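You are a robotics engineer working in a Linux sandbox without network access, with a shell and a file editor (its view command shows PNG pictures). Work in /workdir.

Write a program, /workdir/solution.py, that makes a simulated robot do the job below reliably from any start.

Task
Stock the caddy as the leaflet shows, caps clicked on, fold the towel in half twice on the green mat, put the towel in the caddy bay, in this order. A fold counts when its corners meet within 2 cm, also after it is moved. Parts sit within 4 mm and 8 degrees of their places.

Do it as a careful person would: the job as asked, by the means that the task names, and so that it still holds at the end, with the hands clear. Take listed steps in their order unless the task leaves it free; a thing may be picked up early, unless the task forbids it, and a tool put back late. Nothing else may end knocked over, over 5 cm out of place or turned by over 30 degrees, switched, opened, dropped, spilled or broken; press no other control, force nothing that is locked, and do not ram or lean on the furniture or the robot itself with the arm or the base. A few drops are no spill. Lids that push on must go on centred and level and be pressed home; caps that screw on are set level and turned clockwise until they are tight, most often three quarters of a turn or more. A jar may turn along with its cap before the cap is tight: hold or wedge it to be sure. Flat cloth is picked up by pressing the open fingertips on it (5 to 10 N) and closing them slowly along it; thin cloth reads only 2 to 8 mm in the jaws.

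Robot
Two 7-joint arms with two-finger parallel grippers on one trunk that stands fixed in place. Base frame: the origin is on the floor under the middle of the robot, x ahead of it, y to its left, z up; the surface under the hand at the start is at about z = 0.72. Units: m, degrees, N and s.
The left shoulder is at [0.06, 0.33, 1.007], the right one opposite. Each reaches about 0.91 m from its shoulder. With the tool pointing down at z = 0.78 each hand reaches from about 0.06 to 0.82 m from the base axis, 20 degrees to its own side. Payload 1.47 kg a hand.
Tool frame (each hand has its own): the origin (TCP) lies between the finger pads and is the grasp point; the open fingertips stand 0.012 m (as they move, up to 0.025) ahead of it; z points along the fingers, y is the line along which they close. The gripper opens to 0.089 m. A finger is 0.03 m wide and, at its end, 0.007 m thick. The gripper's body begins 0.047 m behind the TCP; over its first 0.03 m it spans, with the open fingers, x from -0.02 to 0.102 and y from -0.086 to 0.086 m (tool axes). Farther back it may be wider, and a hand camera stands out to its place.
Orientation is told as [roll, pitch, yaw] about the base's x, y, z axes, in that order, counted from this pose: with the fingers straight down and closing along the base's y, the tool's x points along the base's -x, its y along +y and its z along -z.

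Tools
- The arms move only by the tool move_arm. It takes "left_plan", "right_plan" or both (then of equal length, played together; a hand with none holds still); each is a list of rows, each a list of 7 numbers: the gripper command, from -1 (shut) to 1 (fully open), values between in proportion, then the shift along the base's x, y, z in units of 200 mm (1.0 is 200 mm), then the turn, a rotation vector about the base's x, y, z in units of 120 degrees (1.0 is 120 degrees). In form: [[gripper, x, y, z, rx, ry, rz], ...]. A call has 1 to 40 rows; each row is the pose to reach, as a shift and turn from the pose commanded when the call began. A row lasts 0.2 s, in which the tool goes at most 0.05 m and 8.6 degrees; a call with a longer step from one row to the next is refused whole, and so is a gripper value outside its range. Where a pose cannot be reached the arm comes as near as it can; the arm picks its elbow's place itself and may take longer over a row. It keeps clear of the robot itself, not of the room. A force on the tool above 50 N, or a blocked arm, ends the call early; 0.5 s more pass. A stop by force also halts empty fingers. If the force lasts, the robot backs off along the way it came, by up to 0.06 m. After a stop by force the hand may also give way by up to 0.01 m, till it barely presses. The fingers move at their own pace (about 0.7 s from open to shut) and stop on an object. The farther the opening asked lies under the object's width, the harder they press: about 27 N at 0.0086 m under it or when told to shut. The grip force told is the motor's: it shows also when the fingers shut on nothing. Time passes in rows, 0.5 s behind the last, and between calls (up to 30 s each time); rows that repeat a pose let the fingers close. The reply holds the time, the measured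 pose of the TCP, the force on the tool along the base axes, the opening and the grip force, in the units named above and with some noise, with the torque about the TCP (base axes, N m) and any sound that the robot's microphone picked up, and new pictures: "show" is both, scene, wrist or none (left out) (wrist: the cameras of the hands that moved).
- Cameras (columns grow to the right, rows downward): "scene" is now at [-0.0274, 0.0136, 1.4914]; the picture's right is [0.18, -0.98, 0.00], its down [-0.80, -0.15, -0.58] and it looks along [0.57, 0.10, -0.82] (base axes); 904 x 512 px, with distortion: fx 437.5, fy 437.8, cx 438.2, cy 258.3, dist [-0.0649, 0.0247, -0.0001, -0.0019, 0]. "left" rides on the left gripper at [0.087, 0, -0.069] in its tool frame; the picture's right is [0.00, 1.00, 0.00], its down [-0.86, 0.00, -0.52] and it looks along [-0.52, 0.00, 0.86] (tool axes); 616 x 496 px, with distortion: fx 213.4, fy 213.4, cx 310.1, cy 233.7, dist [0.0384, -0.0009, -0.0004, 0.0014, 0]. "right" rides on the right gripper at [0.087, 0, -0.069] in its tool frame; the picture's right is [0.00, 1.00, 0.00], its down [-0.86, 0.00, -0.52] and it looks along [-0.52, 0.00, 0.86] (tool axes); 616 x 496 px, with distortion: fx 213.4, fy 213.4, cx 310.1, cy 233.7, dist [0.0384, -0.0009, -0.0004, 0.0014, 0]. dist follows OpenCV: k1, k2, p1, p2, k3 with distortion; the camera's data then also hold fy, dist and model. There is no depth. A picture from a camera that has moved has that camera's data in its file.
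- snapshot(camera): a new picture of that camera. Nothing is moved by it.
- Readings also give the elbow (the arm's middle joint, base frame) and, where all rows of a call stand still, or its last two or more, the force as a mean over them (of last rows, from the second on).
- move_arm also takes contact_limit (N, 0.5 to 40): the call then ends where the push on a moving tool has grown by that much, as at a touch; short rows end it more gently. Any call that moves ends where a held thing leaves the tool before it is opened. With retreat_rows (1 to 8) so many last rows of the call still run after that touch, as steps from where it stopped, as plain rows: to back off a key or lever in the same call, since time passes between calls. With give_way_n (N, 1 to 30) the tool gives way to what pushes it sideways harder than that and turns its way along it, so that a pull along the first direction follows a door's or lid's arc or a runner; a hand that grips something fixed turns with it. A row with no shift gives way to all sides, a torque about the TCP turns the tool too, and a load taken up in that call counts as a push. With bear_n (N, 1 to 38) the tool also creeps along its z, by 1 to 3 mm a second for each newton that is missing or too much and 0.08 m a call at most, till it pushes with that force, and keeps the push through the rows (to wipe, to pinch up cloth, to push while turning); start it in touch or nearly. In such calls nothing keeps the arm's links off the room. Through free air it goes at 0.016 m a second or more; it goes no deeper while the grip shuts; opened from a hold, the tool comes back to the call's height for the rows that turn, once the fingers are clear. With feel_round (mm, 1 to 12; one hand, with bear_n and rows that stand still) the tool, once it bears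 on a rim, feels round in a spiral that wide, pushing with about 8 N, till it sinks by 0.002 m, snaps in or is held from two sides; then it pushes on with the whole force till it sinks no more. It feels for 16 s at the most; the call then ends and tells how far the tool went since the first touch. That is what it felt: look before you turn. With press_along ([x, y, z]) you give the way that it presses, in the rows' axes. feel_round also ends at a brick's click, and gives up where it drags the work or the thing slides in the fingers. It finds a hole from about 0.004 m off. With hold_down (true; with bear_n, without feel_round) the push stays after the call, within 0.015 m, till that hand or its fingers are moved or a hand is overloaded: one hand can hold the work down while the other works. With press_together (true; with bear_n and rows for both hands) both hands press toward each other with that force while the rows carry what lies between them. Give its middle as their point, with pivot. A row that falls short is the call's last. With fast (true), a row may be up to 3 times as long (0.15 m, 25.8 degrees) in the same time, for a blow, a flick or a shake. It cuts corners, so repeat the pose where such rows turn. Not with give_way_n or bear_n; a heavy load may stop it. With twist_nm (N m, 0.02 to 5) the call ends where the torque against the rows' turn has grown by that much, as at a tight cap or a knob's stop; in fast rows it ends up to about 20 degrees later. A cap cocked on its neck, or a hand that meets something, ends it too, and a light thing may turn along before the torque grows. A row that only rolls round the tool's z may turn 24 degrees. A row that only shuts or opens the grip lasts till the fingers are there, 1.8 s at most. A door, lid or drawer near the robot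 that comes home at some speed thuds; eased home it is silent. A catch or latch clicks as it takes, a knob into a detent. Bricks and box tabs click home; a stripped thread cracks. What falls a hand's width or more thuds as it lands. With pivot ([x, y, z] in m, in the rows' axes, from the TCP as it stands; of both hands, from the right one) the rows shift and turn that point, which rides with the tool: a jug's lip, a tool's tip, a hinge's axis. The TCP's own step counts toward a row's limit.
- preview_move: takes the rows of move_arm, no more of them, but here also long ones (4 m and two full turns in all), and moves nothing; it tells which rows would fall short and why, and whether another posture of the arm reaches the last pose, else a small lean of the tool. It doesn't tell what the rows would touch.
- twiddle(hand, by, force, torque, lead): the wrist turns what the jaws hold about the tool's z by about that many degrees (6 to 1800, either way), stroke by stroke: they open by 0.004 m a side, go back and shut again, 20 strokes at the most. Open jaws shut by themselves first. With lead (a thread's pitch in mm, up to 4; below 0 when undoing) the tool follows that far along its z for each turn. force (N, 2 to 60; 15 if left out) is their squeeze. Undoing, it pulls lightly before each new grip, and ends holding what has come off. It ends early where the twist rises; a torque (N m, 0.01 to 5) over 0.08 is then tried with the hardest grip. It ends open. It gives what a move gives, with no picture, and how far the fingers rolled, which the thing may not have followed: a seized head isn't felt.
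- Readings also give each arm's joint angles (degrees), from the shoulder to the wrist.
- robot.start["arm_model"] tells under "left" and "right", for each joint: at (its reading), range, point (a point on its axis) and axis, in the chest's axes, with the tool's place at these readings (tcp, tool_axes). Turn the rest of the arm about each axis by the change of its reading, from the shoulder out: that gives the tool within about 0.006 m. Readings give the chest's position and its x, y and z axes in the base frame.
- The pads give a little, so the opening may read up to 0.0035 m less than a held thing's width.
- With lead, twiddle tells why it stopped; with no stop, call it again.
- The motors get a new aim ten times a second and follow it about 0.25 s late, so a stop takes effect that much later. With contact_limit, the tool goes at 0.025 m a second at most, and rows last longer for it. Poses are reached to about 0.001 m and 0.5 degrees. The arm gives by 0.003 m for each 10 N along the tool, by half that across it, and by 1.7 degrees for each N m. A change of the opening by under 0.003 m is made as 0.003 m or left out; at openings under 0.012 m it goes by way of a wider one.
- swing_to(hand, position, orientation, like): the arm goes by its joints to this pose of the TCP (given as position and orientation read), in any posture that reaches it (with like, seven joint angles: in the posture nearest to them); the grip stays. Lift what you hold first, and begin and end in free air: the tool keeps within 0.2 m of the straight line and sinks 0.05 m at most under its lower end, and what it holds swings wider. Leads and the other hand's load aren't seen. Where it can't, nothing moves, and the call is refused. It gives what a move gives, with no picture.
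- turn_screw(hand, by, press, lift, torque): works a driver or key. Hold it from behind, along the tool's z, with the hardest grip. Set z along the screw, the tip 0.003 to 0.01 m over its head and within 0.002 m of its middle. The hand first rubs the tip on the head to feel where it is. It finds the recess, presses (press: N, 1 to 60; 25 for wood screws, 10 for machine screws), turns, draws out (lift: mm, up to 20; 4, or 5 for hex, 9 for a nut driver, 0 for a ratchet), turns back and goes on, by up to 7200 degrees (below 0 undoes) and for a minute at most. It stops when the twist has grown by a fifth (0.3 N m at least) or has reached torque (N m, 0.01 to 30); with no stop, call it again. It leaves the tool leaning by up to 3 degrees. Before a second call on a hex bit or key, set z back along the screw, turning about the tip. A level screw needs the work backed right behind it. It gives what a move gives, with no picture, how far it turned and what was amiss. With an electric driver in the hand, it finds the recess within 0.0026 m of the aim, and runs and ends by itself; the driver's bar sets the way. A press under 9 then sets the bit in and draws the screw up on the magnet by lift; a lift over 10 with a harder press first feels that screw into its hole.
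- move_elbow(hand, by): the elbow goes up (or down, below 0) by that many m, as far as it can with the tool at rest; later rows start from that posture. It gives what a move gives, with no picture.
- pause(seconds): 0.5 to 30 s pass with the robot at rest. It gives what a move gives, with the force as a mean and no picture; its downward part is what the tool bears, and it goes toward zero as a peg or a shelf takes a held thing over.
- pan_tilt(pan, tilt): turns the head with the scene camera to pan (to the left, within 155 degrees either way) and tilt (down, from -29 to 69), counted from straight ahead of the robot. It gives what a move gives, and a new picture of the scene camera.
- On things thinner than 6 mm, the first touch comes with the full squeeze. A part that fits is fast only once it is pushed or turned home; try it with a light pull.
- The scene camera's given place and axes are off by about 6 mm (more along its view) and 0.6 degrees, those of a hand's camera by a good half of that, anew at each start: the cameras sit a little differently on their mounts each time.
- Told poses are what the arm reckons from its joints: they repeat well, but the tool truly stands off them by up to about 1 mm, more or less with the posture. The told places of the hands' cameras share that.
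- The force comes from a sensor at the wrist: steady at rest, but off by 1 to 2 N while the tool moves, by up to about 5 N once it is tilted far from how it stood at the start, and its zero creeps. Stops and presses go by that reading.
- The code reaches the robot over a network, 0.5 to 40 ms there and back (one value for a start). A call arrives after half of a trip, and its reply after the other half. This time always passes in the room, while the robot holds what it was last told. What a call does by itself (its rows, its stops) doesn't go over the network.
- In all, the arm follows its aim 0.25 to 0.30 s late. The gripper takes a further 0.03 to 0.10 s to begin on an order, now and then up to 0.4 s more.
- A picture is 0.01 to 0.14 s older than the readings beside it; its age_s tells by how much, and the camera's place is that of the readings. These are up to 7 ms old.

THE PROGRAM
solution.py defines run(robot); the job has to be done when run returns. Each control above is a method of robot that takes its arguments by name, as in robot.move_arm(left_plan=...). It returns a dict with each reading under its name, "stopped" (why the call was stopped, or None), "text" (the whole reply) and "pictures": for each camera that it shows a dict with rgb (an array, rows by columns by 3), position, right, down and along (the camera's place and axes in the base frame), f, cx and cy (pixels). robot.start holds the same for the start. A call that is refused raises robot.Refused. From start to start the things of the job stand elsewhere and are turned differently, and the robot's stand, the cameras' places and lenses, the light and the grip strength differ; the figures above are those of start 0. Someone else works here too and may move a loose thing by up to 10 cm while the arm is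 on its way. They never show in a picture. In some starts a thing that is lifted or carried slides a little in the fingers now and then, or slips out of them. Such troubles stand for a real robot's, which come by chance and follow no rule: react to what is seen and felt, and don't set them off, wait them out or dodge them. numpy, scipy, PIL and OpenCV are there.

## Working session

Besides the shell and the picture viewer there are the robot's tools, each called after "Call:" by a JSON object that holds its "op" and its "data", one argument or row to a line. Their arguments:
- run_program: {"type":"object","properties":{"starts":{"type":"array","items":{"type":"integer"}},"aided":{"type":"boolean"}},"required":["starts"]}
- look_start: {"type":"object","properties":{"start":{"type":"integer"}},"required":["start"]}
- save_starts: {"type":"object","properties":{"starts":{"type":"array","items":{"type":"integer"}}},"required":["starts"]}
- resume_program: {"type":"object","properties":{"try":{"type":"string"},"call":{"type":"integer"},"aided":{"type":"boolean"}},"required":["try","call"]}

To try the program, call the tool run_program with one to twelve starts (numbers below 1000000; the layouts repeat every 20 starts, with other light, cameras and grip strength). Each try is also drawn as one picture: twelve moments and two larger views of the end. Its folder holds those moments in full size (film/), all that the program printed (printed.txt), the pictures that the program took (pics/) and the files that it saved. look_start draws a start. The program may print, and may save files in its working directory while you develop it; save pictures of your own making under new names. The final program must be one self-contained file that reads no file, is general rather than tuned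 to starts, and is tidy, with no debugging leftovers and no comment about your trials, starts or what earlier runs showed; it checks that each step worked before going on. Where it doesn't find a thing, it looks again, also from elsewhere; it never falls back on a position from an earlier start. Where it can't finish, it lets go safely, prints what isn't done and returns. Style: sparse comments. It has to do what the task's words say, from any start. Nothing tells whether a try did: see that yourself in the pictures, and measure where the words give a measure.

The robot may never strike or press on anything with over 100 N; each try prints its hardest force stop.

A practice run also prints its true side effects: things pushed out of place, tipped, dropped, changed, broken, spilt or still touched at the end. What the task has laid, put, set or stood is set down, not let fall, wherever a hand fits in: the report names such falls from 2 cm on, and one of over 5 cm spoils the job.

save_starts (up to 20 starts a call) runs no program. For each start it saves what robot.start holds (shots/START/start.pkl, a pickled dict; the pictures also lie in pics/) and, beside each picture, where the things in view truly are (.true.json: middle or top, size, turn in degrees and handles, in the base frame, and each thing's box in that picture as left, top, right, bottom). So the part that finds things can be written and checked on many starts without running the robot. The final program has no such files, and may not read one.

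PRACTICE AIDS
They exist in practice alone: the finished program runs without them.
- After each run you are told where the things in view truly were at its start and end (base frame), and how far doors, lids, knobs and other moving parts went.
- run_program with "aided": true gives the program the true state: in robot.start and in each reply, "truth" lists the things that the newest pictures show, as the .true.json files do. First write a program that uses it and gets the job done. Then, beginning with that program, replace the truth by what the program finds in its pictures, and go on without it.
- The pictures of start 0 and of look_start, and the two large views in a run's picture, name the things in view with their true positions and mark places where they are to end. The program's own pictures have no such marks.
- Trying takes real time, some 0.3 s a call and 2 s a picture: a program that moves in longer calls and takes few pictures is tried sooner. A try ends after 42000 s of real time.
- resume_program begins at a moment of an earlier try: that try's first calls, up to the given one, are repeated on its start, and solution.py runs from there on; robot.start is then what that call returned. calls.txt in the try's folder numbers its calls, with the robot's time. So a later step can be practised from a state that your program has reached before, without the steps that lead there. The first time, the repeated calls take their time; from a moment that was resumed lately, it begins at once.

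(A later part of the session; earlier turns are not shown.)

```bash
cd /workdir; cat src/60_towel.py dev/e44.py
```

```text
# ---------------------------------------------------------------- the towel

LONG, SHORT = 0.36, 0.3
HOLDS = 0.0012
HIGH = 0.98
PITCH = 25
HEM = 0.045
CAMERA = 0.087
# Compass directions that suit the arms' reach: of the towel drawn out, its diagonal, its length when spread, the first crease.
TRAIL, DIAGONAL, SPREAD, CREASE = 42, 105, -15, 120
# How two hands stand on a line from the right to the left one: each nose's turn from that line, and the pitch.
FACING = ((-180, PITCH), (0, PITCH))
HANGING = ((-180, 0), (0, 0))
AHEAD = ((-135, PITCH), (-45, PITCH))
IN_LINE = ((0, 0), (0, 45))
UPRIGHT = ((-135, 0), (-45, 0))
REACHING = ((-100, 10), (-60, 35))
IN_BAY = ((0, -26), (0, 10))
DOWN = [0, 0, -1]


def over(point, height, nose, pitch, roll=0):
    """The stance that has the fingers' lowest corners at a height over the mat."""
    return at(point, MAT + height + FINGER * abs(toward(pitch)[1])), nose, pitch, roll


def resting(point, height, nose, pitch):
    """The stance that has the lowest edge of the shut fingers over a point."""
    return over(point + np.sign(pitch) * FINGER * toward(pitch)[0] * toward(nose), height, nose, pitch)


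def pair(middle, height, line, span, form, roll=0):
    return {hand: over(middle + side * toward(line) * span / 2, height, line + turn, pitch, roll)
            for (hand, side), (turn, pitch) in zip(SIDES.items(), form)}


class Towel:
    def __init__(self, arms, hands, caddy, bodies):
        self.arms, self.hands, self.caddy, self.bodies = arms, hands, caddy, bodies
        self.mat, self.holding, self.folds = None, set(), 0

    def go(self, ways, **options):
        arms, hands = self.arms, self.hands
        hands.go(ways, **options)
        if any(arms.opening(hand) < HOLDS for hand in self.holding):
            raise Missed('the towel slipped out')
        if 'contact_limit' not in options and any(np.linalg.norm(hands.tip(h) - way[-1][0]) > 0.015 for h, way in ways.items()):
            raise Missed('a hand did not get there')

    def both(self, stances, **options):
        self.go({hand: [stance[hand] for stance in stances] for hand in HANDS}, **options)

    def enter(self, stances):
        for hand, (tip, nose, pitch, _) in stances.items():
            if hand in self.hands.parked and not self.hands.enter(hand, at(tip, HIGH), nose, pitch):
                raise Missed('a hand did not get there')

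    def has_room(self, hand, stance, gap):
        pos, rot = self.hands.pose(hand, *stance)
        joints = self.arms.chain[hand].posture(pos, rot)
        points = pos + 0.01 * UP + np.vstack(hand_points(gap)) @ tool_axes(rot).T
        return joints is not None and abs(joints[6]) < 150 and room_for(points, self.bodies, self.caddy) > 0.01

    def held(self):
        """The middle, direction and length of the line between the fingertips."""
        left, right = (self.hands.tip(hand)[:2] for hand in HANDS)
        return (left + right) / 2, heading(left - right), np.linalg.norm(left - right)

    def withdraw(self, which=HANDS):
        hands = self.hands
        busy = [hand for hand in which if hand not in hands.parked]
        if busy:
            hands.go({hand: [(at(hands.tip(hand), max(HIGH, hands.tip(hand)[2])),)] for hand in busy})
        for hand in busy[::-1] * 2:
            hands.park(hand)

    def survey(self):
        """Find the mat, and learn from its edges how the cameras are mounted."""
        arms, hands = self.arms, self.hands
        for turn in (0, 20, -20):
            if turn:
                arms.robot.pan_tilt(pan=10 + turn, tilt=55)
            views = {'scene': [arms.look('scene')]}
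            rough = spot_mat(views['scene'][0])
            if rough:
                break
        else:
            raise Failed('the mat was not found')
        for hand, side in SIDES.items():
            stances = [(at(rough.world(uv), z), side * nose, 0) for uv, z, nose in (
                ((-0.13, 0.1 * side - 0.04), HIGH, -50), ((-0.1, -0.06), 0.92, 30), ((-0.06, 0.05 * side - 0.02), HIGH, 100))]
            if hands.enter(hand, *stances[0]):
                views[hand] = [arms.look(hand)]
                for stance in stances[1:]:
                    hands.go({hand: [stance]})
                    views[hand].append(arms.look(hand))
            self.withdraw()
        self.mat, fixes = fit_mat(views, rough)
        arms.fix.update(fixes)
        log('mat', self.mat.xy.round(4), round(self.mat.yaw, 2), (self.mat.half * 2).round(4), {k: v.round(4).tolist() for k, v in fixes.items()})

    def outline(self):
        return towel_in(self.arms.look('scene'), self.mat.world([0, -0.2]), (0.3, 0.44), 0.002)

    def unmoved(self, outline):
        """Make sure that no mat shows where the towel was."""
        view = self.arms.look('scene')
        shift = 0.008 * np.array([toward(angle) for angle in range(0, 360, 90)])
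        bare = (view.sample(green_map(view), lifted(outline.points[::7, None] + shift, MAT)) > 0.5).all(1)
        if bare.mean() > 0.01:
            raise Missed('the towel was moved')

    def sight(self, corners, window=0.03):
        """Look straight down on corners, {hand: (point, outward direction, nose)}; returns where they are."""
        stances = {hand: over(point - CAMERA * toward(nose), 0.05, nose, 0) for hand, (point, _, nose) in corners.items()}
        self.enter(stances)
        self.go({hand: [stance] for hand, stance in stances.items()}, gap=0.03)
        seen = [towel_in(self.arms.look(hand), point, 0.07, 0.001).corner(outward, window) for hand, (point, outward, _) in corners.items()]
        for (hand, (point, *_)), corner in zip(corners.items(), seen):
            rec('sight', hand=hand, guess=point, seen=corner)
        if any(np.linalg.norm(corner - point) > 0.04 for corner, (point, *_) in zip(seen, corners.values())):
            raise Missed('the towel is not where it was')
        return seen

    def press(self, stances, force, shifts=None, gaps=(0, 0)):
        """Press the fingertips on the cloth; they may then be shifted along it, or opened from one gap to another."""
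        hands = self.hands
        self.enter(stances)
        self.go({hand: [(tip + 0.04 * UP, *bearing)] for hand, (tip, *bearing) in stances.items()}, gap=gaps[0])
        self.go({hand: [(tip + 0.006 * UP,)] for hand, (tip, *_) in stances.items()}, step=0.02)
        shares = np.r_[np.zeros(8), np.linspace(0, 1, 9), 1] if shifts or gaps[1] else np.zeros(10)
        self.arms.play({hand: [(self.arms.aim[hand][0] + at(shifts[hand], 0) * share if shifts else self.arms.aim[hand][0],
                                self.arms.aim[hand][1], np.interp(share, (0, 1), gaps)) for share in shares] for hand in stances},
                       bear_n=force, press_along=DOWN)
        log('   press', self.arms.reply['time_s'], {h: (round(1000 * (hands.tip(h)[2] - stances[h][0][2]), 1), self.arms.force(h).tolist()) for h in stances})
        hands.go({hand: [(hands.tip(hand) + (0.035 + 0.001 * force) * UP,)] for hand in stances}, step=0.02)

    def pinch(self, stances, gap, anchor=np.zeros(2), force=5.5):
        """Pinch up the cloth under the stances; with an anchor direction, the finger on that side stands still."""
        arms = self.arms
        press = {'bear_n': force, 'press_along': DOWN}
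        self.go({hand: [stance] for hand, stance in stances.items()}, gap=gap, step=0.02)
        arms.play({hand: [(*arms.aim[hand], gap)] * 5 for hand in stances}, **press)
        rec('bear', f={h: arms.force(h) for h in stances}, m={h: arms.reply[h + '_moment'] for h in stances}, pose={h: arms.pose(h) for h in stances}, force=force)
        arms.play({hand: [(arms.aim[hand][0] + at(anchor * (gap - rest) / 2, 0), arms.aim[hand][1], rest)
                          for rest in np.linspace(gap, 0.015, 10)[1:]] for hand in stances}, **press)
        arms.play({hand: [(arms.aim[hand][0] + 0.005 * UP, arms.aim[hand][1], rest) for rest in (0.015, 0.015, 0)]
                   for hand in stances})
        self.hands.go({hand: [(self.hands.tip(hand) + 0.02 * UP,)] for hand in stances}, step=0.015)
        self.holding |= {hand for hand in stances if arms.opening(hand) >= HOLDS}
        log('   pinch', arms.reply['time_s'], {h: arms.opening(h) for h in stances})
        return self.holding >= set(stances)

    def let_go(self, which, gap=0.04):
        """Open, and draw the fingers back along the pinched ridge."""
        hands = self.hands
        self.holding -= set(which)
        self.arms.play({hand: [(*self.arms.aim[hand], gap)] for hand in which})
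        hands.go({hand: [(hands.tip(hand) + at(-back * toward(hands.bearing[hand][0]), up),)
                         for back, up in ((0.015, 0.012), (0.03, 0.07))] for hand in which}, step=0.02)

    def put_down(self):
        """Lay on the mat whatever the hands still hold."""
        hands = self.hands
        self.holding = {hand for hand in self.holding if self.arms.opening(hand) >= HOLDS}
        self.withdraw([hand for hand in HANDS if hand not in self.holding])
        if self.holding:
            tips = {hand: hands.tip(hand) for hand in self.holding}
            middle = np.mean(list(tips.values()), 0)
            shift = self.mat.world(np.clip(self.mat.local(middle[:2]), -0.13, 0.13)) - middle[:2]
            if np.linalg.norm(shift) > 0.03:
                hands.go({hand: [(at(tip, 1.05),), (at(tip[:2] + shift, 1.05),)] for hand, tip in tips.items()})
            for z, options in ((min(middle[2], MAT + 0.08), {}), (MAT + 0.025, {'contact_limit': 6})):
                hands.go({hand: [(at(hands.tip(hand), z),)] for hand in tips}, **options)
            self.let_go(list(tips))

    # Spreading

    def stance_at(self, hand, tip, height, inset=0.02, skew=0):
        point, inward = tip
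        outward = heading(point - self.arms.chain[hand].shoulder[:2])
        nose = outward + np.clip(wrap(inward + skew - outward), -135, 135)
        return over(point + inset * toward(inward + skew / 3) + FINGER * toward(nose), height, nose, PITCH)

    def scoop(self, hand, tip, skew=0):
        """Pinch a tip of the towel, (point, direction of the cloth), after a close look."""
        point, *bearing = self.stance_at(hand, tip, 0)
        self.enter({hand: (point + [0, 0.1 * SIDES[hand], 0], *bearing)})
        self.go({hand: [self.stance_at(hand, tip, 0.12, 0, skew)]}, gap=0.06)
        for inset in (0.02, 0.025, 0.03):
            self.go({hand: [self.stance_at(hand, tip, 0.05, 0, skew)]}, gap=0.06)
            seen = towel_in(self.arms.look(hand), tip[0], 0.045, 0.001).tip(tip[1] + skew)
            log('  scoop', hand, seen[0].round(3), round(seen[1]), 'from', tip[0].round(3), round(tip[1]), nearest(seen[0]))
            if np.linalg.norm(seen[0] - tip[0]) > 0.04:
                raise Missed('the towel is not where it was')
            self.go({hand: [self.stance_at(hand, seen, 0.04, inset, skew)]})
            if self.pinch({hand: self.stance_at(hand, seen, 0.004, inset, skew)}, 0.06):
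                return
        raise Missed('the fingers caught no cloth')

    def loose_tip(self, outline):
        """The sharpest tip of the towel that the left hand has room to take."""
        tips = (outline.tip(inward) for inward in range(-120, 121, 15))
        tips = sorted(tips, key=lambda tip: abs(outline.angle(tip[0]) - 80) + 0.2 * abs(wrap(tip[1])))
        return next((tip for tip in tips if self.has_room('left', self.stance_at('left', tip, 0.005), 0.06)), tips[0])

    def pluck(self, outline, inwards):
        """Pinch up the top layer with the left hand, a little inside the sharpest tip where it has room."""
        tips = sorted((outline.tip(inward) for inward in inwards), key=lambda tip: abs(outline.angle(tip[0]) - 80))
        spots = [(outline.near(point + 0.07 * toward(inward), 0.025), inward) for point, inward in tips]
        stances = (over(patch.mean(0), 0.008, inward + turn, pitch) for patch, inward in spots if len(patch)
                   for pitch in (PITCH, 0) for turn in (0, 30, -30, 60, -60, 90, -90, 180))
        for tip, *bearing in itertools.islice((stance for stance in stances if self.has_room('left', stance, 0.06)), 3):
            self.enter({'left': (tip, *bearing)})
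            self.go({'left': [(at(self.hands.tip('left'), HIGH),), (at(tip, HIGH), *bearing), (tip + 0.04 * UP,)]}, gap=0.06)
            rec('pluck', tip=tip, bearing=bearing)
            if self.pinch({'left': (tip, *bearing)}, 0.06):
                return
        raise Missed('the fingers caught no cloth')

    def trail(self):
        """Let the towel hang from the left hand, and draw it out on the mat; returns the tip that hung lowest."""
        hands = self.hands
        start, way = self.mat.world([-0.225, -0.2]), toward(TRAIL)
        tip, nose = hands.tip('left'), hands.bearing['left'][0]
        round_caddy = [over((start[0], tip[1]), 0.42, nose, 0)] * bool(tip[1] < start[1] - 0.03)
        self.go({'left': [(at(tip, HIGH), nose, 0), *round_caddy, over(start, 0.47, -120, 0)]})
        self.go({'left': [over(start + s * way, height, -120, 0) for s, height in ((0.04, 0.42), (0.4, 0.17), (0.53, 0.025))]}, step=0.03)
        return towel_in(self.arms.look('scene'), start + 0.2 * way, 0.25, 0.002).tip(TRAIL)

    def stretch(self, middle, height, line, most, form, limit):
        """Draw the hands apart until the cloth between them is taut; returns the span that leaves it just slack."""
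        self.both([pair(middle, height, line, most, form)], step=0.005, contact_limit=limit)
        log('   span', round(self.held()[2], 3), [self.arms.opening(h) for h in HANDS])
        return self.held()[2] - 0.002 * limit

    def opposite_corners(self):
        """Take two opposite corners: the tip that hangs lowest is a corner, and from that one the opposite corner."""
        for turn in range(4):
            tip = self.trail()
            log('  tail', round(np.linalg.norm(tip[0] - self.hands.tip('left')[:2]), 3), round(tip[1]), nearest(tip[0]))
            if turn and np.linalg.norm(tip[0] - self.hands.tip('left')[:2]) > 0.38:
                return self.scoop('right', tip, np.clip(TRAIL - 7 - tip[1], 0, 25))
            self.let_go(['left'])
            self.go({'left': [(at(self.hands.tip('left'), MAT + 0.16),)]})
            self.scoop('left', tip)
        raise Missed('no corner of the towel came free')

    def short_edge(self):
        """Lay the towel down folded along its diagonal, and move one hand to the free corner that lies on top."""
        end, way = self.mat.world([0.04, 0.04]), toward(DIAGONAL - 90)
        middle, line, span = self.held()
        span = min(span, 0.38)
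        self.both([pair(middle, 0.17, line, span, HANGING), pair(end - 0.26 * way, 0.28, DIAGONAL, span, HANGING)])
        span = self.stretch(end - 0.26 * way, 0.28, DIAGONAL, 0.46, HANGING, 3)
        self.both([pair(end - s * way, height, DIAGONAL, span, HANGING) for s, height in
                   ((0.28, 0.24), (0.24, 0.2), (0.14, 0.15), (0.06, 0.09), (0, 0.018))], step=0.03)
< truncated lines 260-297 >
...0.028))
        rec('fold1', left=ends[0], right=ends[1], half=self.half, force=self.force)
        middle, span = np.mean(ends, 0), np.linalg.norm(ends[0] - ends[1]) - 0.02 - 2 * FINGER
        self.unmoved(quad.outline)
        self.both([pair(middle, 0.04, line, span, FACING)])
        if not self.pinch(pair(middle, 0.004, line, span, FACING), 0.05, force=self.force):
            raise Missed('the fingers caught no cloth')
        mark(self, 'pinched', 'both')
        way = toward(CREASE + 90)
        start = self.mat.world([-0.06, -0.005]) - 0.11 * way
        self.both([pair(middle, 0.115, line, span, FACING), pair(start - 0.015 * way, 0.2, CREASE, span, FACING)], step=0.03)
        span = self.stretch(start - 0.015 * way, 0.2, CREASE, SHORT, FACING, 1.5)
        self.both([pair(start + s * way, height, CREASE, span, FACING) for s, height in
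                   ((0, 0.154), (0.03, 0.129), (0.165, 0.019), (0.175, 0.007))], step=0.02)
        self.let_go(HANDS, 0.022)

    def hem(self, edge, outline):
        """Gather the edge between two points with both hands, all layers together, leaving the rest as it lies."""
        line = heading(edge[0] - edge[1])
        way = toward(line + 90)
        left, right = (end - side * toward(line) * (0.012 + FINGER * toward(pitch)[0])
                       for end, side, (_, pitch) in zip(edge, SIDES.values(), IN_LINE))
        middle, span = (left + right) / 2 + (HEM - 0.03) * way, np.linalg.norm(left - right)
        self.go({'left': [pair(middle, 0.05, line, span, IN_LINE)['left']]}, gap=0.06)
        self.enter(pair(middle, 0, line, span + 0.1, IN_LINE))
        self.both([pair(middle, 0.04, line, span, IN_LINE, 5)], gap=0.06)
        self.unmoved(outline)
        if not self.pinch(pair(middle, 0.004, line, span, IN_LINE, 5), 0.06, way):
            raise Missed('the fingers caught no cloth')

    def comb(self, middle, height, line, span, form, way):
        """Open, and stroke the gathered edge flat."""
        self.holding = set()
        self.arms.play({hand: [(*self.arms.aim[hand], 0.04)] for hand in HANDS})
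        self.both([pair(middle + s * way, height + up, line, span, form) for s, up in ((0, 0.004), (0.08, 0))], step=0.01)
        self.both([pair(middle + 0.08 * way, height + 0.04, line, span, form)])

    def slide_top(self, corners, goals):
        """Slide the strip's top layer so that its two corners go to their goals, pulling rather than pushing it."""
        line = heading(corners[0] - corners[1])
        turn, outward = turn2(heading(goals[0] - goals[1]) - line), toward(line - 90)
        spots = [corner - 0.03 * side * toward(line) - (0.035 if (goal - corner) @ outward > -0.005 else 0.11) * outward
                 for corner, goal, side in zip(corners, goals, SIDES.values())]
        self.press({hand: resting(spot, 0, line + nose, pitch) for hand, spot, (nose, pitch) in zip(HANDS, spots, REACHING)}, 5,
                   {hand: goals.mean(0) + turn @ (spot - corners.mean(0)) - spot for hand, spot in zip(HANDS, spots)})

    def fold_twice(self, quad):
        """Lay one end of the strip over onto the other."""
        (goal,), (start,) = (self.sight({'left': (quad.corners[k], quad.axis + turn, quad.axis - 90)}) for k, turn in ((3, -45), (2, -135)))
        turned = heading(quad.corners[3] - quad.corners[0])
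        self.hem([start, start + quad.corners[1] - quad.corners[2]], quad.outline)
        middle, line, span = self.held()
        way = toward(turned + 90)
        end = goal + (middle - start) @ toward(line) * toward(turned) - self.short * way
        radius = np.linalg.norm(end - middle) / 2
        mark(self, 'hem', short=self.short, line=line, turned=turned, goal=goal, start=start)
        self.both([pair(middle + (end - middle) * (1 - toward(angle)[0]) / 2, 0.015 + 0.85 * radius * toward(angle)[1],
                        line + (turned - line) * angle / 180, span, IN_LINE) for angle in range(30, 180, 20)], step=0.02)
        mark(self, 'placed')
        self.comb(end, 0.015, turned, span, IN_LINE, way)
        mark(self, 'combed')
        self.press(pair(end + (self.short - 0.016) * way, 0.005, turned, span + 0.015, IN_LINE), 18)
        mark(self, 'patted')

    def gather(self, edge, insets, steps, depth, outside, rest):
        """Gather all layers of the packet's left edge between the fingers of both hands; the inner fingers stand still."""
        arms, hands = self.arms, self.hands
        line, gap = heading(edge[0] - edge[1]), depth + outside
        way = toward(line - 90)
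        feet = {hand: end - side * toward(line) * (inset + FINGER * toward(pitch)[0]) + depth * way
                for (hand, side), end, inset, (_, pitch) in zip(SIDES.items(), edge, insets, IN_LINE)}

        def stance(hand, gap, height):
            index = HANDS.index(hand)
            return over(feet[hand] - gap / 2 * way, height, line, IN_LINE[index][1], -math.degrees(math.atan2(steps[index], gap + 0.007)))

        self.go({'left': [(at(hands.tip('left'), MAT + 0.06),), stance('left', gap, 0.05)]}, gap=gap)
        self.enter({'right': over(feet['right'] - gap / 2 * way - 0.05 * toward(line), 0, line, IN_LINE[1][1])})
        self.go({hand: [stance(hand, gap, 0.04)] for hand in HANDS}, gap=gap)
        self.go({hand: [stance(hand, gap, 0.002)] for hand in HANDS}, step=0.02)
        press = {'bear_n': 8, 'press_along': DOWN}
        arms.play({hand: [(*arms.aim[hand], gap)] * 7 for hand in HANDS}, **press)
        gaps, rows = np.linspace(gap, rest, 12), {}
        for hand in HANDS:
            (pos, rot), poses = arms.aim[hand], [hands.pose(hand, *stance(hand, left, 0)) for left in (*gaps, rest)]
            rows[hand] = [(pos + pose[0] - poses[0][0], pose[1] * poses[0][1].inv() * rot, late) for pose, late in zip(poses[1:], gaps)]
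        arms.play(rows, **press)
        arms.play({hand: [(arms.aim[hand][0] + 0.005 * UP, arms.aim[hand][1], left) for left in (rest, rest, 0)] for hand in HANDS})
        hands.go({hand: [(hands.tip(hand) + 0.02 * UP,)] for hand in HANDS}, step=0.015)
        self.holding = {hand for hand in HANDS if arms.opening(hand) >= HOLDS}
        mark(self, 'gathered', line=line)
        if len(self.holding) < 2:
            raise Missed('the fingers caught no cloth')

    def carry(self, quad, corner):
        """Take the folded towel by the edge that its corners end, and lay it in the bay, the same side up."""
        self.gather(np.array([corner, corner + quad.corners[0] - quad.corners[3]]), (0.012, 0.035), (0.0035, 0.0055), 0.054, 0.016, 0.013)
        middle, line, span = self.held()
        across = (self.caddy.yaw + 90) % 180
        way, into = toward(across + 90), toward(line - 90)
        bay = self.caddy.world(BAY) + ((middle - corner) @ toward(line) + 0.086) * toward(across)
        self.both([pair(middle + s * into, height, line, span, IN_LINE) for s, height in ((0.03, 0.075), (0.06, 0.125), (0.07, 0.19))]
                  + [pair(bay - 0.06 * way + s * toward(across), height, across, span, IN_BAY) for s, height in ((0.12, 0.19), (0, 0.16))], step=0.03)
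        mark(self, 'hang', 'scene')
        self.both([pair(bay + s * way, height, across, span, IN_BAY) for s, height in
                   ((-0.075, 0.105), (-0.06, 0.088), (-0.02, 0.055), (0.015, 0.022), (0.022, 0.008))], step=0.015)
        mark(self, 'laid')
        self.holding = set()
        self.arms.play({hand: [(*self.arms.aim[hand], 0.045)] for hand in HANDS})
        self.both([pair(bay + s * way, height, across, span, IN_BAY) for s, height in ((0.026, 0.03), (0.03, 0.08))], step=0.015)
        mark(self, 'released')
        self.press(pair(bay + 0.04 * way, 0.012, across, span, IN_BAY), 8)
        self.both([pair(bay, 0.26, across, span + 0.04, IN_BAY)])
        return self.caddy.world(BAY) + 0.07 * way + 0.085 * toward(across), across + 45

    def advance(self):
        """Do what the towel needs next; True once it is in the bay."""
        outline = self.outline()
        strip, flat = outline.quad(CREASE, 0.004 * self.folds), outline.quad(SPREAD, 0)
        log('STEP', self.arms.reply['time_s'], 'folds', self.folds)
        folded(self.folds)
        if self.folds == 2 and strip.fits((0.135, 0.17), (0.16, 0.205)):
            self.carry(strip)
            return True
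        if self.folds == 1 and strip.fits((0.265, 0.32), (0.16, 0.2)):
            self.fold_twice(strip)
            self.folds = 2
            return False
        self.folds = 0
        if flat.fits((0.305, 0.38), (0.25, 0.315), 0.05, 0.035) and flat.sides[3] > 0.28:
            self.fold_once(flat)
            self.folds = 1
            return False
        self.opposite_corners(outline)
        self.short_edge()
        self.lay_out()
        return False

    def stow(self):
        self.survey()
        for _ in range(ROUNDS):
            try:
                if self.advance():
                    return self.withdraw()
            except (Missed, self.arms.robot.Refused) as reason:
                print(f'Looking again: {reason}.')
                log('MISSED', self.arms.reply['time_s'], reason)
                self.put_down()
            self.withdraw()
        raise Failed('the towel could not be folded and laid in the bay')


ROUNDS = 9

EVENTS = []
def rec(tag, **values):
    c = own()
    EVENTS.append(dict(tag=tag, t=TRUE.get('now'), c=c, towel=TRUE.get('towel'), shot=len(SHOTS) - 1, **values))
    pickle.dump(EVENTS, open('events.pkl', 'wb'))
def mark(T, tag, cam='right', **values):
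    a = T.arms
    for one in (HANDS if cam == 'both' else [cam]): a.look(one)
    rec(tag, o=[a.opening(h) for h in HANDS], tips=[T.hands.tip(h) for h in HANDS], **values)
    c = own(); D = 1000 * np.linalg.norm(c[:, None] - c[None], axis=2)
    log('  ', tag, a.reply['time_s'], np.sort(D[np.triu_indices(4, 1)]).round().astype(int).tolist(), 'z', (1000 * (c[:, 2] - MAT)).round().astype(int).tolist(), [a.opening(h) for h in HANDS])
def spread(xy=False):
    c = own()[:, :2 if xy else 3]
    return np.sort(1000 * np.linalg.norm(c[:, None] - c[None], axis=2)[np.triu_indices(4, 1)])
def close_ups(T, quad, tag):
    line = quad.axis
    T.go({h: [over(c - s * 0.015 * toward(line) - CAMERA * toward(line - 90), 0.05, line - 90, 0)]
          for (h, s), c in zip(SIDES.items(), quad.corners[[3, 2]])}, gap=0.03)
    mark(T, tag, 'both', quad=quad.corners, top=T.top, low=T.low)
def align(T, quad):
    T.enter({h: over(c + s * 0.02 * toward(quad.axis) - 0.1 * toward(quad.axis - 90), 0, quad.axis - 90, 0) for (h, s), c in zip(SIDES.items(), quad.corners[[3, 2]])})
    for k in range(4):
        close_ups(T, quad, 'strip')
        c = own()[:, :2]; top, low = c[T.top], c[T.low]
        log('   ALIGN', ((low - top) @ turn2(quad.axis - 90) * 1000).round().astype(int).tolist())
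        if np.linalg.norm(top - low, axis=1).max() < 0.008 or k == 3: break
        T.slide_top(top, low)
    line = quad.axis
    T.press({h: resting(p - s * 0.017 * toward(line) - 0.017 * toward(line - 90), 0, line + nose, pitch)
             for (h, s), p, (nose, pitch) in zip(SIDES.items(), top, REACHING)}, 10)
    close_ups(T, quad, 'strip patted')
def groom(T, quad):
    for k in range(3):
        (K,) = T.sight({'left': (quad.corners[3], quad.axis - 45, quad.axis - 45)})
        mark(T, 'packet', 'left', K=K, top=T.top, low=T.low, quad=quad.corners)
        c = own()[:, :2]; four = c[T.low[1]]; rest = c[[T.low[0], *T.top]]; d = rest.mean(0) - four; line = quad.axis - 90
        log('   GROOM', ((c[[T.top[0], T.top[1], T.low[1]]] - c[T.low[0]]) @ turn2(quad.axis) * 1000).round().astype(int).tolist())
        if k == 2 or np.linalg.norm(d) < 0.008 or d @ toward(quad.axis) < 0: return K
        middle = four - 0.035 * toward(quad.axis) - 0.085 * toward(line)
        st = pair(middle, 0.003, line, 0.12, IN_LINE)
        T.go({'left': [(st['left'][0] + 0.05 * UP, *st['left'][1:])]})
        T.enter(pair(middle, 0, line, 0.22, IN_LINE))
        T.press(st, 5, {h: 1.2 * d for h in HANDS})
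        T.withdraw(['right'])
T0 = {}
def advance(self):
    outline = self.outline()
    strip, flat = outline.quad(CREASE, 0.004 * min(self.folds, 2)), outline.quad(SPREAD, 0)
    log('STEP', self.arms.reply['time_s'], 'folds', self.folds)
    STATES.append(dict(t=self.arms.reply['time_s'], mat=[*self.mat.xy, self.mat.yaw, *(2 * self.mat.half)], caddy=[*self.caddy.xy, self.caddy.yaw],
                       fix={k: v.tolist() for k, v in self.arms.fix.items()}, folds=self.folds))
    pickle.dump(STATES, open('states.pkl', 'wb'))
    folded(self.folds); rec('step', folds=self.folds, strip=strip.corners, flat=flat.corners)
    spent = self.arms.reply['time_s'] - T0.setdefault('t', self.arms.reply['time_s'])
    if spent > 470: raise Failed('time')
    self.half, self.short, self.force = 0.1775, 0.052, (5.5, 9)[coin()]
    if self.folds == 2 and strip.fits((0.12, 0.19), (0.15, 0.22), .06, .04):
        K = groom(self, strip)
        guess, outward = self.carry(strip, K)
        self.withdraw(['right'])
        (K,) = self.sight({'left': (guess, outward, outward - 180)})
        mark(self, 'bay', 'left', K=K, top=self.top, low=self.low, outward=outward)
        return True
    if self.folds == 1 and strip.fits((0.25, 0.33), (0.14, 0.215), .05, .04):
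        align(self, strip); self.withdraw(); self.folds = 1.5
        return False
    if self.folds == 1.5 and strip.fits((0.25, 0.33), (0.14, 0.215), .05, .04):
        self.fold_twice(strip)
        self.folds = 2
        return False
    folds, self.folds = self.folds, 0
    if flat.fits((0.305, 0.38), (0.25, 0.315), 0.05, 0.04) and flat.sides[3] > 0.27:
        c = own()[:, :2]; self.top, self.low = ([int(np.linalg.norm(c - p, axis=1).argmin()) for p in side] for side in (flat.front, flat.back))
        self.fold_once(flat)
        self.folds = 1
        return False
    if spent > 200: raise Failed('time')
    if folds: self.pluck(outline, [CREASE - 225])
    else: self.scoop('left', self.loose_tip(outline))
    self.opposite_corners()
    self.short_edge()
    self.lay_out()
    return False
Towel.advance = advance
ROUNDS = 30

_place = Stocker.place
def _placed(self, name):
    if name in ('lid', 'blue cap') and coin(3) == 0: self.follow_caddy()
    return _place(self, name)
Stocker.place = _placed

def run(robot):
    a = Arms(robot); H = Hands(a)
    H.park('left')
    S = Stocker(a, H)
    try:
        S.stock()
    except Failed as e:
        print('FAILED', e); log('FAILED', e)
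    except Exception:
        log(traceback.format_exc()); print('CRASH in stock')
    log('STOCKED', a.reply['time_s'])
    a.move('right', at(a.aim['right'][0], 1.0), gap=FULL)
    H.park('right')
    try:
        if a.reply['time_s'] < 600: Towel(a, H, S.caddy, list(S.bodies.values())).stow()
    except Failed as e:
        log('FAILED', e)
    except Exception:
        log(traceback.format_exc()); print('CRASH in towel')
    a.look('scene'); log('END', a.reply['time_s']); folded(2)
```

```bash
cd /workdir; sed -n 255,302p src/60_towel.py; cat dev/dbg.py dev/common.py dev/seamdata.py dev/t47.py dev/lib.py
```

```text
        span = min(span, 0.38)
        self.both([pair(middle, 0.17, line, span, HANGING), pair(end - 0.26 * way, 0.28, DIAGONAL, span, HANGING)])
        span = self.stretch(end - 0.26 * way, 0.28, DIAGONAL, 0.46, HANGING, 3)
        self.both([pair(end - s * way, height, DIAGONAL, span, HANGING) for s, height in
                   ((0.28, 0.24), (0.24, 0.2), (0.14, 0.15), (0.06, 0.09), (0, 0.018))], step=0.03)
        view = self.arms.look('scene')
        outline = towel_in(view, end - 0.17 * way, 0.13, 0.002)
        tips = {hand: outline.tip(DIAGONAL - 90 + 25 * side) for hand, side in SIDES.items()}
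        middle = (tips['left'][0] + tips['right'][0]) / 2 + 0.05 * way
        seams = {hand: seam(view, middle, heading(self.hands.tip(hand)[:2] - tips[hand][0])) for hand in HANDS}
        tip = tips['right' if seams['right'] > 0.9 * seams['left'] else 'left']
        hand = max(HANDS, key=lambda hand: np.linalg.norm(self.hands.tip(hand)[:2] - tip[0]))
        log('  seams', {h: round(1000 * float(v)) for h, v in seams.items()}, hand, [nearest(t[0]) for t in tips.values()])
        self.let_go([hand])
        self.scoop(hand, tip, -30 * SIDES[hand])

    def lay_out(self):
        """Let the towel hang from the ends of a short edge, and lay it out toward the robot."""
        end, way = self.mat.world([-0.165, 0.045]), toward(SPREAD)
        middle, line, span = self.held()
        span = min(span, 0.24)
        self.both([pair(middle + 0.06 * way, 0.17, line, span, AHEAD), pair(end + 0.31 * way, 0.38, SPREAD + 90, span, AHEAD)], step=0.03)
        span = self.stretch(end + 0.31 * way, 0.38, SPREAD + 90, 0.35, AHEAD, 1.5)
        self.both([pair(end + s * way, height, SPREAD + 90, span, AHEAD) for s, height in
                   ((0.34, 0.34), (0.32, 0.295), (0.24, 0.235), (0.14, 0.155), (0.04, 0.06), (0, 0.01))], step=0.03)
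        self.let_go(HANDS, 0.03)
        mark(self, 'laid out', 'both')
        for inset, gaps in ((0.035, (0.03, 0.07)), (0.008, (0.02, 0.06)), (-0.012, (0, 0))):
            self.press(pair(end + inset * 0.707 * way, 0, SPREAD + 90, span - inset * 1.414, UPRIGHT), 5 if gaps[1] else 8, gaps=gaps)
            mark(self, 'smoothed', 'both')

    # Folding

    def fold_once(self, quad):
        """Pinch the middles of the long edges, so that the halves hang together, and lay them down."""
        seen = self.sight({hand: (corner, quad.axis + 45 * side, quad.axis + 20 * side)
                           for (hand, side), corner in zip(SIDES.items(), quad.front)}, 0.06)
        line = heading(seen[0] - seen[1])
        ends = [corner + self.half * toward(line + 90) for corner in seen]
        self.both([pair(np.mean(ends, 0), 0.05, line, SHORT - 0.02, FACING)], gap=0.05)
        for end, (hand, side) in zip(ends, SIDES.items()):
            out, along = ((towel_in(self.arms.look(hand), end, 0.04, 0.001).points - end) @ turn2(line) * side).T
            end += side * toward(line) * min(out[np.abs(along - finger) < 0.004].max(initial=-0.04) for finger in (-0.028, 0.028))
        rec('fold1', left=ends[0], right=ends[1], half=self.half, force=self.force)
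        middle, span = np.mean(ends, 0), np.linalg.norm(ends[0] - ends[1]) - 0.02 - 2 * FINGER
        self.unmoved(quad.outline)
        self.both([pair(middle, 0.04, line, span, FACING)])
        if not self.pinch(pair(middle, 0.004, line, span, FACING), 0.05, force=self.force):

# ---- dev only
import pickle, time
def note(a, h, tag=''):
    r = a.reply
    keep = [l[:170] for l in r['text'].split('\n') if not l.startswith(('left_', 'right_', 'chest', 'head', 'time', 'left joints', 'right joints', 'stopped in row'))]
    log(tag, "t", r['time_s'], f"{r[h + '_position']} {r[h + '_orientation']} F{r[h + '_force']} o{r[h + '_opening']} g{r[h + '_grip_force']} q{[round(v) for v in r[h + '_joint angles']]}", 'STOP' if r['stopped'] else '', keep or '')
def truth(r):
    return {t['name']: t for t in r.get('truth', [])}
def tw(r):
    t = truth(r).get('towel')
    if t:
        c = np.array(t['own_corners'])
        log("   towel", t['own_corners'], 'open', t['lies_open'], 'top', t['top_z'], 'sides', np.round(np.linalg.norm(c - np.roll(c, 1, 0), axis=1), 3))
        return c
def brief(a, h, tag):
    r = a.reply
    log(f"{tag} {h[0]} t{r['time_s']} z{r[h+'_position'][2]} F{r[h+'_force']} o{r[h+'_opening']} g{r[h+'_grip_force']}", [l[:110] for l in r['text'].split('\n') if not l.startswith(('left_', 'right_', 'chest', 'head', 'time', 'left joints', 'right joints', 'stops so'))] or '')
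def park(a, h):
    a.swing(h, np.array([0.3, a.chain[h].side * 0.55, 1.05]), attitude(180))
def corners(a, cam='scene'):
    return tw(a.robot.snapshot(camera=cam))
MODEL = {'left': {'at': [31.41, -6.32, -2.9, 120.87, -0.37, 65.41, -151.31], 'range': [[-175.0, 175.0], [-116.0, 118.0], [-175.0, 175.0], [-3.0, 181.0], [-175.0, 175.0], [-95.0, 178.0], [-175.0, 175.0]], 'point': [[0.06, 0.33, 0.0], [0.06, 0.33, 0.0], [0.0325, 0.3468, 0.2912], [0.0783, 0.3219, 0.297], [0.3801, 0.1574, 0.2251], [0.3801, 0.1574, 0.2251], [0.4469, 0.1209, 0.1281]], 'axis': [[0.0, 0.0, -1.0], [0.5212, 0.8534, 0.0], [0.0939, -0.0573, -0.9939], [0.4777, 0.8785, -0.0056], [-0.7979, 0.4365, 0.4157], [0.48, 0.8773, 0.0002], [-0.0005, 0.0, 1.0]], 'slides': [False, False, False, False, False, False, False], 'tcp': [0.4469, 0.1209, -0.0217], 'tool_axes': [[-1.0, 0.0, -0.0005], [0.0, 1.0, 0.0], [0.0005, 0.0, -1.0]]}, 'right': {'at': [80.16, -31.32, -48.12, 124.14, -23.24, 78.9, -138.75], 'range': [[-175.0, 175.0], [-116.0, 118.0], [-175.0, 175.0], [-3.0, 181.0], [-175.0, 175.0], [-95.0, 178.0], [-175.0, 175.0]], 'point': [[0.06, -0.33, 0.0], [0.06, -0.33, 0.0], [0.034, -0.4801, 0.2503], [0.0776, -0.4573, 0.2685], [0.3607, -0.2496, 0.2726], [0.3607, -0.2496, 0.2726], [0.4179, -0.1995, 0.1756]], 'axis': [[0.0, 0.0, 1.0], [-0.9853, 0.171, 0.0], [-0.0889, -0.5122, 0.8543], [-0.5489, 0.7408, 0.3871], [0.7378, 0.6471, -0.1922], [-0.6594, 0.7518, -0.0002], [0.0003, 0.0, -1.0]], 'slides': [False, False, False, False, False, False, False], 'tcp': [0.4179, -0.1995, 0.0258], 'tool_axes': [[-1.0, -0.0001, -0.0003], [-0.0001, 1.0, 0.0], [0.0003, 0.0, -1.0]]}}
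LOG = []
def log(*args):
    with open('log.txt', 'a') as f: print(*args, file=f)
def resumed(robot):
    robot.start.setdefault('arm_model', MODEL)
    a = Arms(robot)
    for h in HANDS:
        a.gap[h] = 0 if a.opening(h) < 0.012 else a.opening(h)
    return a
def hands_resumed(a):
    H = Hands(a)
    for h in HANDS:
        r = a.aim[h][1]; nose = wrap(split(r)[1] + 180)
        f = lambda v: (r.inv() * lean(v[2], v[0] + 90) * attitude(v[0] + 180, v[1])).as_rotvec()
        H.bearing[h] = tuple(optimize.least_squares(f, [nose, 0, 0]).x.round(1))
    return H

_play = Arms.play
def _logged(self, ways, **options):
    ok = _play(self, ways, **options)
    if not ok and 'as much as was asked' not in self.reply['text'] or 'thud' in self.reply['text']: log('   !!', self.reply['time_s'], [l[:200] for l in self.reply['text'].split('\n') if not l.startswith(('left_', 'right_', 'chest', 'head', 'time', 'left joints', 'right joints', 'stops so'))], [[round(v) for v in self.reply[h + '_joint angles']] for h in ways])
    return ok
Arms.play = _logged
_swing = Arms.swing
def _swung(self, hand, pos, rot):
    ok = _swing(self, hand, pos, rot)
    if not ok: log('   !! swing failed', hand, np.round(pos, 3), rot.as_euler('xyz', degrees=True).round())
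    return ok
Arms.swing = _swung

NAMES={'air duster can':'can','wipes pot':'pot','blue spray bottle':'blue bottle','green spray bottle':'green bottle','swab tube':'swab tube','keyboard brush':'brush','label remover bottle':'remover','blue spray cap':'blue cap','green spray cap':'green cap','red spray cap':'red cap','teal pot lid':'lid'}
TRUE = {}
SHOTS = []
def _look(self, camera):
    r = dict(self.robot.snapshot(camera=camera), time_s=self.reply.get('time_s', 0))
    for n, t in truth(r).items():
        n = NAMES.get(n, n); old = TRUE.get(n)
        if old and 'centre' in t and n != 'towel' and np.linalg.norm(np.subtract(t['centre'], old['centre'])) > 0.004 and n != TRUE.get('held'):
            log('  ## MOVED', n, old['centre'], '->', t['centre'], 'tilt', t.get('tilt'), 'yaw', old['yaw'], t['yaw'], 'between', old['t'], r['time_s'])
        TRUE[n] = dict(t, t=r['time_s'])
    TRUE['now'] = r['time_s']
    p = r['pictures'][camera]
    SHOTS.append(dict(camera=camera, t=r['time_s'], fix=self.fix[camera].copy(), truth=truth(r), gap=self.opening(camera) if camera in HANDS else None,
                      pose={h: (self.pose(h)[0], self.pose(h)[1].as_matrix()) for h in HANDS}))
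    pickle.dump(SHOTS, open('shots.pkl', 'wb'))
    return View(p, self.fix[camera], self.opening(camera) if camera in HANDS else None)
Arms.look = _look
def off(body):
    t = TRUE.get(body.name)
    if not t: return 'no truth'
    e = (body.point(body.shape.height / 2) - t['centre']) * 1000
    return f"[{e[0]:.1f} {e[1]:.1f} {e[2]:.1f} tilt {t['tilt']}{'' if t['t'] == TRUE['now'] else ' OLD'}]"

_pick = Stocker.pick
def _picked(self, body, *args):
    TRUE['held'] = None
    _pick(self, body, *args)
    TRUE['held'] = body.name
Stocker.pick = _picked

def spread_of(a, tag, cam='scene'):
    t = truth(a.robot.snapshot(camera=cam)).get('towel')
    if not t: return log(tag, 'no towel')
    c = np.array(t['own_corners']); d = c[:, None] - c[None]
    log(tag, 'mean', c.mean(0).round(3), 'rel', ((c - c.mean(0)) * 1000).round().astype(int).tolist(), 'max xy %.0f 3d %.0f' % (1000 * np.linalg.norm(d[..., :2], axis=2).max(), 1000 * np.linalg.norm(d, axis=2).max()), 'open', t['lies_open'], 'top', t['top_z'], 'o', a.opening('left'), a.opening('right'))
    return c
def start2(robot):
    a = resumed(robot); T = Towel(a); H = T.hands = hands_resumed(a)
    T.mat = Mat(0.5603, 0.2494, 0, 0.46, 0.40)
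    a.fix.update(scene=np.array([0.0047, -0.0034, 0.0051, -0.0057, -0.0015, -0.0062]), left=np.array([0.0003, -0.0017, -0.0097, -0.0023, 0.006, 0.0031]), right=np.array([-0.0016, -0.0012, 0.0016, 0.0023, -0.0071, 0.0023]))
    return a, T, H

def own():
    t = TRUE.get('towel')
    return np.array(t['own_corners']) if t else None
def nearest(p):
    c = own()
    if c is None: return ''
    d = np.linalg.norm(c[:, :2] - p, axis=1); return f'true corner {d.argmin()} at {1000 * d.min():.0f} z {c[d.argmin(), 2]}'
def folded(folds):
    c = own()
    if c is None: return
    d = 1000 * np.linalg.norm(c[:, None] - c[None], axis=2)
    log('   true', c.round(3).tolist(), 'open', TRUE['towel']['lies_open'], 'top', TRUE['towel']['top_z'], 'DIST', np.sort(d[np.triu_indices(4, 1)]).round().astype(int).tolist())
def stocked(caddy):
    s = Stocker.__new__(Stocker); s.caddy, s.bodies = caddy, {}
    for n in ORDER: s.bodies[n] = s.seat(n)
    return list(s.bodies.values())

import traceback, os
_advance = Towel.advance
STATES = []
def _adv(self):
    STATES.append(dict(t=self.arms.reply['time_s'], mat=[*self.mat.xy, self.mat.yaw, *(2 * self.mat.half)], caddy=[*self.caddy.xy, self.caddy.yaw],
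                       fix={k: v.tolist() for k, v in self.arms.fix.items()}, folds=self.folds))
    pickle.dump(STATES, open('states.pkl', 'wb'))
    return _advance(self)
Towel.advance = _adv
def coin(n=2): return os.urandom(1)[0] % n
def towel_only(robot):
    a = Arms(robot); H = Hands(a)
    H.park('left')
    S = Stocker(a, H)
    S.survey()
    T = truth(robot.start); bodies = []
    for n, t in T.items():
        if n in NAMES: bodies.append(Body(NAMES[n], at(t['centre'], TABLE)))
    log('STOCKED', a.reply['time_s'])
    a.move('right', at(a.aim['right'][0], 1.0), gap=FULL)
    H.park('right')
    try:
        Towel(a, H, S.caddy, bodies).stow()
    except Failed as e:
        log('FAILED', e)
    except Exception:
        log(traceback.format_exc()); print('CRASH in towel')
    a.look('scene'); log('END', a.reply['time_s']); folded(2)
exec(open('/workdir/dev/lib.py').read())
def strips(run):
    out=[]
    for d in runs(run):
        E,S=events(d)
        for e in E:
            if e['tag'].startswith('strip'):
                q=Quad(e['quad'],None)
                for k,(h,s) in enumerate(zip(HANDS,S[e['shot']-1:e['shot']+1])):
                    out.append(dict(name=f"{d[-3:]} {e['t']:.0f}{h[0]}",s=s,guess=q.corners[3-k],axis=q.axis,side=SIDES[h],top=e['c'][e['top'][k]],low=e['c'][e['low'][k]],tag=e['tag']))
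    return out
def packets(run):
    out=[]
    for d in runs(run):
        E,S=events(d); last=None
        for e in E:
            if e['tag'] in('packet','bay') and (last is None or np.abs(last-e['c']).max()>.001):
                last=e['c']; order=[e['low'][0],e['top'][0],e['top'][1],e['low'][1]]
                out.append(dict(name=f"{d[-3:]} {e['t']:.0f} {e['tag']}",s=S[e['shot']],K=e['K'],outward=Quad(e['quad'],None).axis-45 if e['tag']=='packet' else e['outward'],c=e['c'][order]))
    return out
exec(open('/workdir/dev/seamdata.py').read())
D=[x for x in strips('044') if x['tag']=='strip']
seen=set(); ims=[]
for x in D:
    key=x['name'][:3]+x['name'][-1]
    if key in seen: continue
    seen.add(key)
    c=x['guess']-x['side']*.025*toward(x['axis'])-.025*toward(x['axis']-90)
    im=ortho(x['s'],c,.055,.0004,ax=x['axis']-90,text=x['name'],dots=False)
    for p,col in ((x['top'],(255,0,0)),(x['low'],(0,0,255))): cv2.circle(im,ortho.px(p),2,col,-1)
    ims.append(im)
save('a',tile(ims,6))
import glob,pickle,json,sys,os,time,re
for _f in sorted(glob.glob('/workdir/src/[0-8]*.py')): exec(compile(open(_f).read(),_f,'exec'))
def save(n,im): cv2.imwrite('/workdir/tmp/'+n+'.png',np.ascontiguousarray(im[...,::-1]) if im.ndim==3 else im)
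def tile(ims,cols):
    H=max(i.shape[0] for i in ims);W=max(i.shape[1] for i in ims)
    ims=[cv2.copyMakeBorder(i,0,H-i.shape[0],0,W-i.shape[1],0) for i in ims]
    while len(ims)%cols: ims.append(ims[0]*0)
    return np.vstack([np.hstack(ims[k:k+cols]) for k in range(0,len(ims),cols)])
def load(path):
    p=json.load(open(path[:-4]+'.json')); p['rgb']=cv2.imread(path)[...,::-1].copy(); return p
def runs(prefix): return sorted(glob.glob(f'/workdir/runs/{prefix}_start*'),key=lambda d:int(d.split('start')[-1]))
NAMES={'air duster can':'can','wipes pot':'pot','blue spray bottle':'blue bottle','green spray bottle':'green bottle','swab tube':'swab tube','keyboard brush':'brush','label remover bottle':'remover','blue spray cap':'blue cap','green spray cap':'green cap','red spray cap':'red cap','teal pot lid':'lid'}
def shots(d):
    S=pickle.load(open(d+'/shots.pkl','rb')); P=[f for f in sorted(glob.glob(d+'/pics/*.png')) if not os.path.basename(f).startswith('000_')]
    for s,f in zip(S,P): s['file']=f; s['T']={NAMES.get(n,n):t for n,t in s['truth'].items()}
    return S
def view_of(s): return View(load(s['file']),s['fix'],s['gap'])
def pictures(d):
    """(call, time, camera, file) of each snapshot of a run"""
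    calls=[l.split() for l in open(d+'/calls.txt') if l[0].isdigit()]
    fs=sorted((f for f in glob.glob(d+'/pics/*.png') if not os.path.basename(f).startswith('000_')),key=lambda f:int(os.path.basename(f).split('_')[0]))
    snaps=[c for c in calls if c[3]=='snapshot'][-len(fs):]
    return [(int(c[0]),float(c[1]),f.split('_')[-1][:-4],f) for c,f in zip(snaps,fs)]
def events(d):
    E=pickle.load(open(d+'/events.pkl','rb')); S=pickle.load(open(d+'/shots.pkl','rb')); P=pictures(d)[-len(S):]
    for s,p in zip(S,P): s['file']=p[3]; s['call']=p[0]
    return E,S
def ortho(s,c,half,cell,z=MAT+.003,ax=0,text='',dots=True):
    v=view_of(s); c=np.array(c[:2]); g=lifted(c+level_grid((0,0),half,cell,0)[...,:2]@turn2(ax).T,z)[::-1,::-1]
    im=v.sample(v.rgb,g).copy(); t=s['truth'].get('towel')
    def px(q):
        u=(v.on_level(v.project(q),z)[:2]-c)@turn2(ax); return int((half-u[1])/cell),int((half-u[0])/cell)
    if t and dots:
        for q,col in zip(np.array(t['own_corners']),[(255,0,0),(0,0,255),(255,0,255),(0,0,0)]): cv2.circle(im,px(q),2,col,-1)
    cv2.putText(im,text,(2,12),0,.42,(255,255,255),1); ortho.px=px
    return im
```

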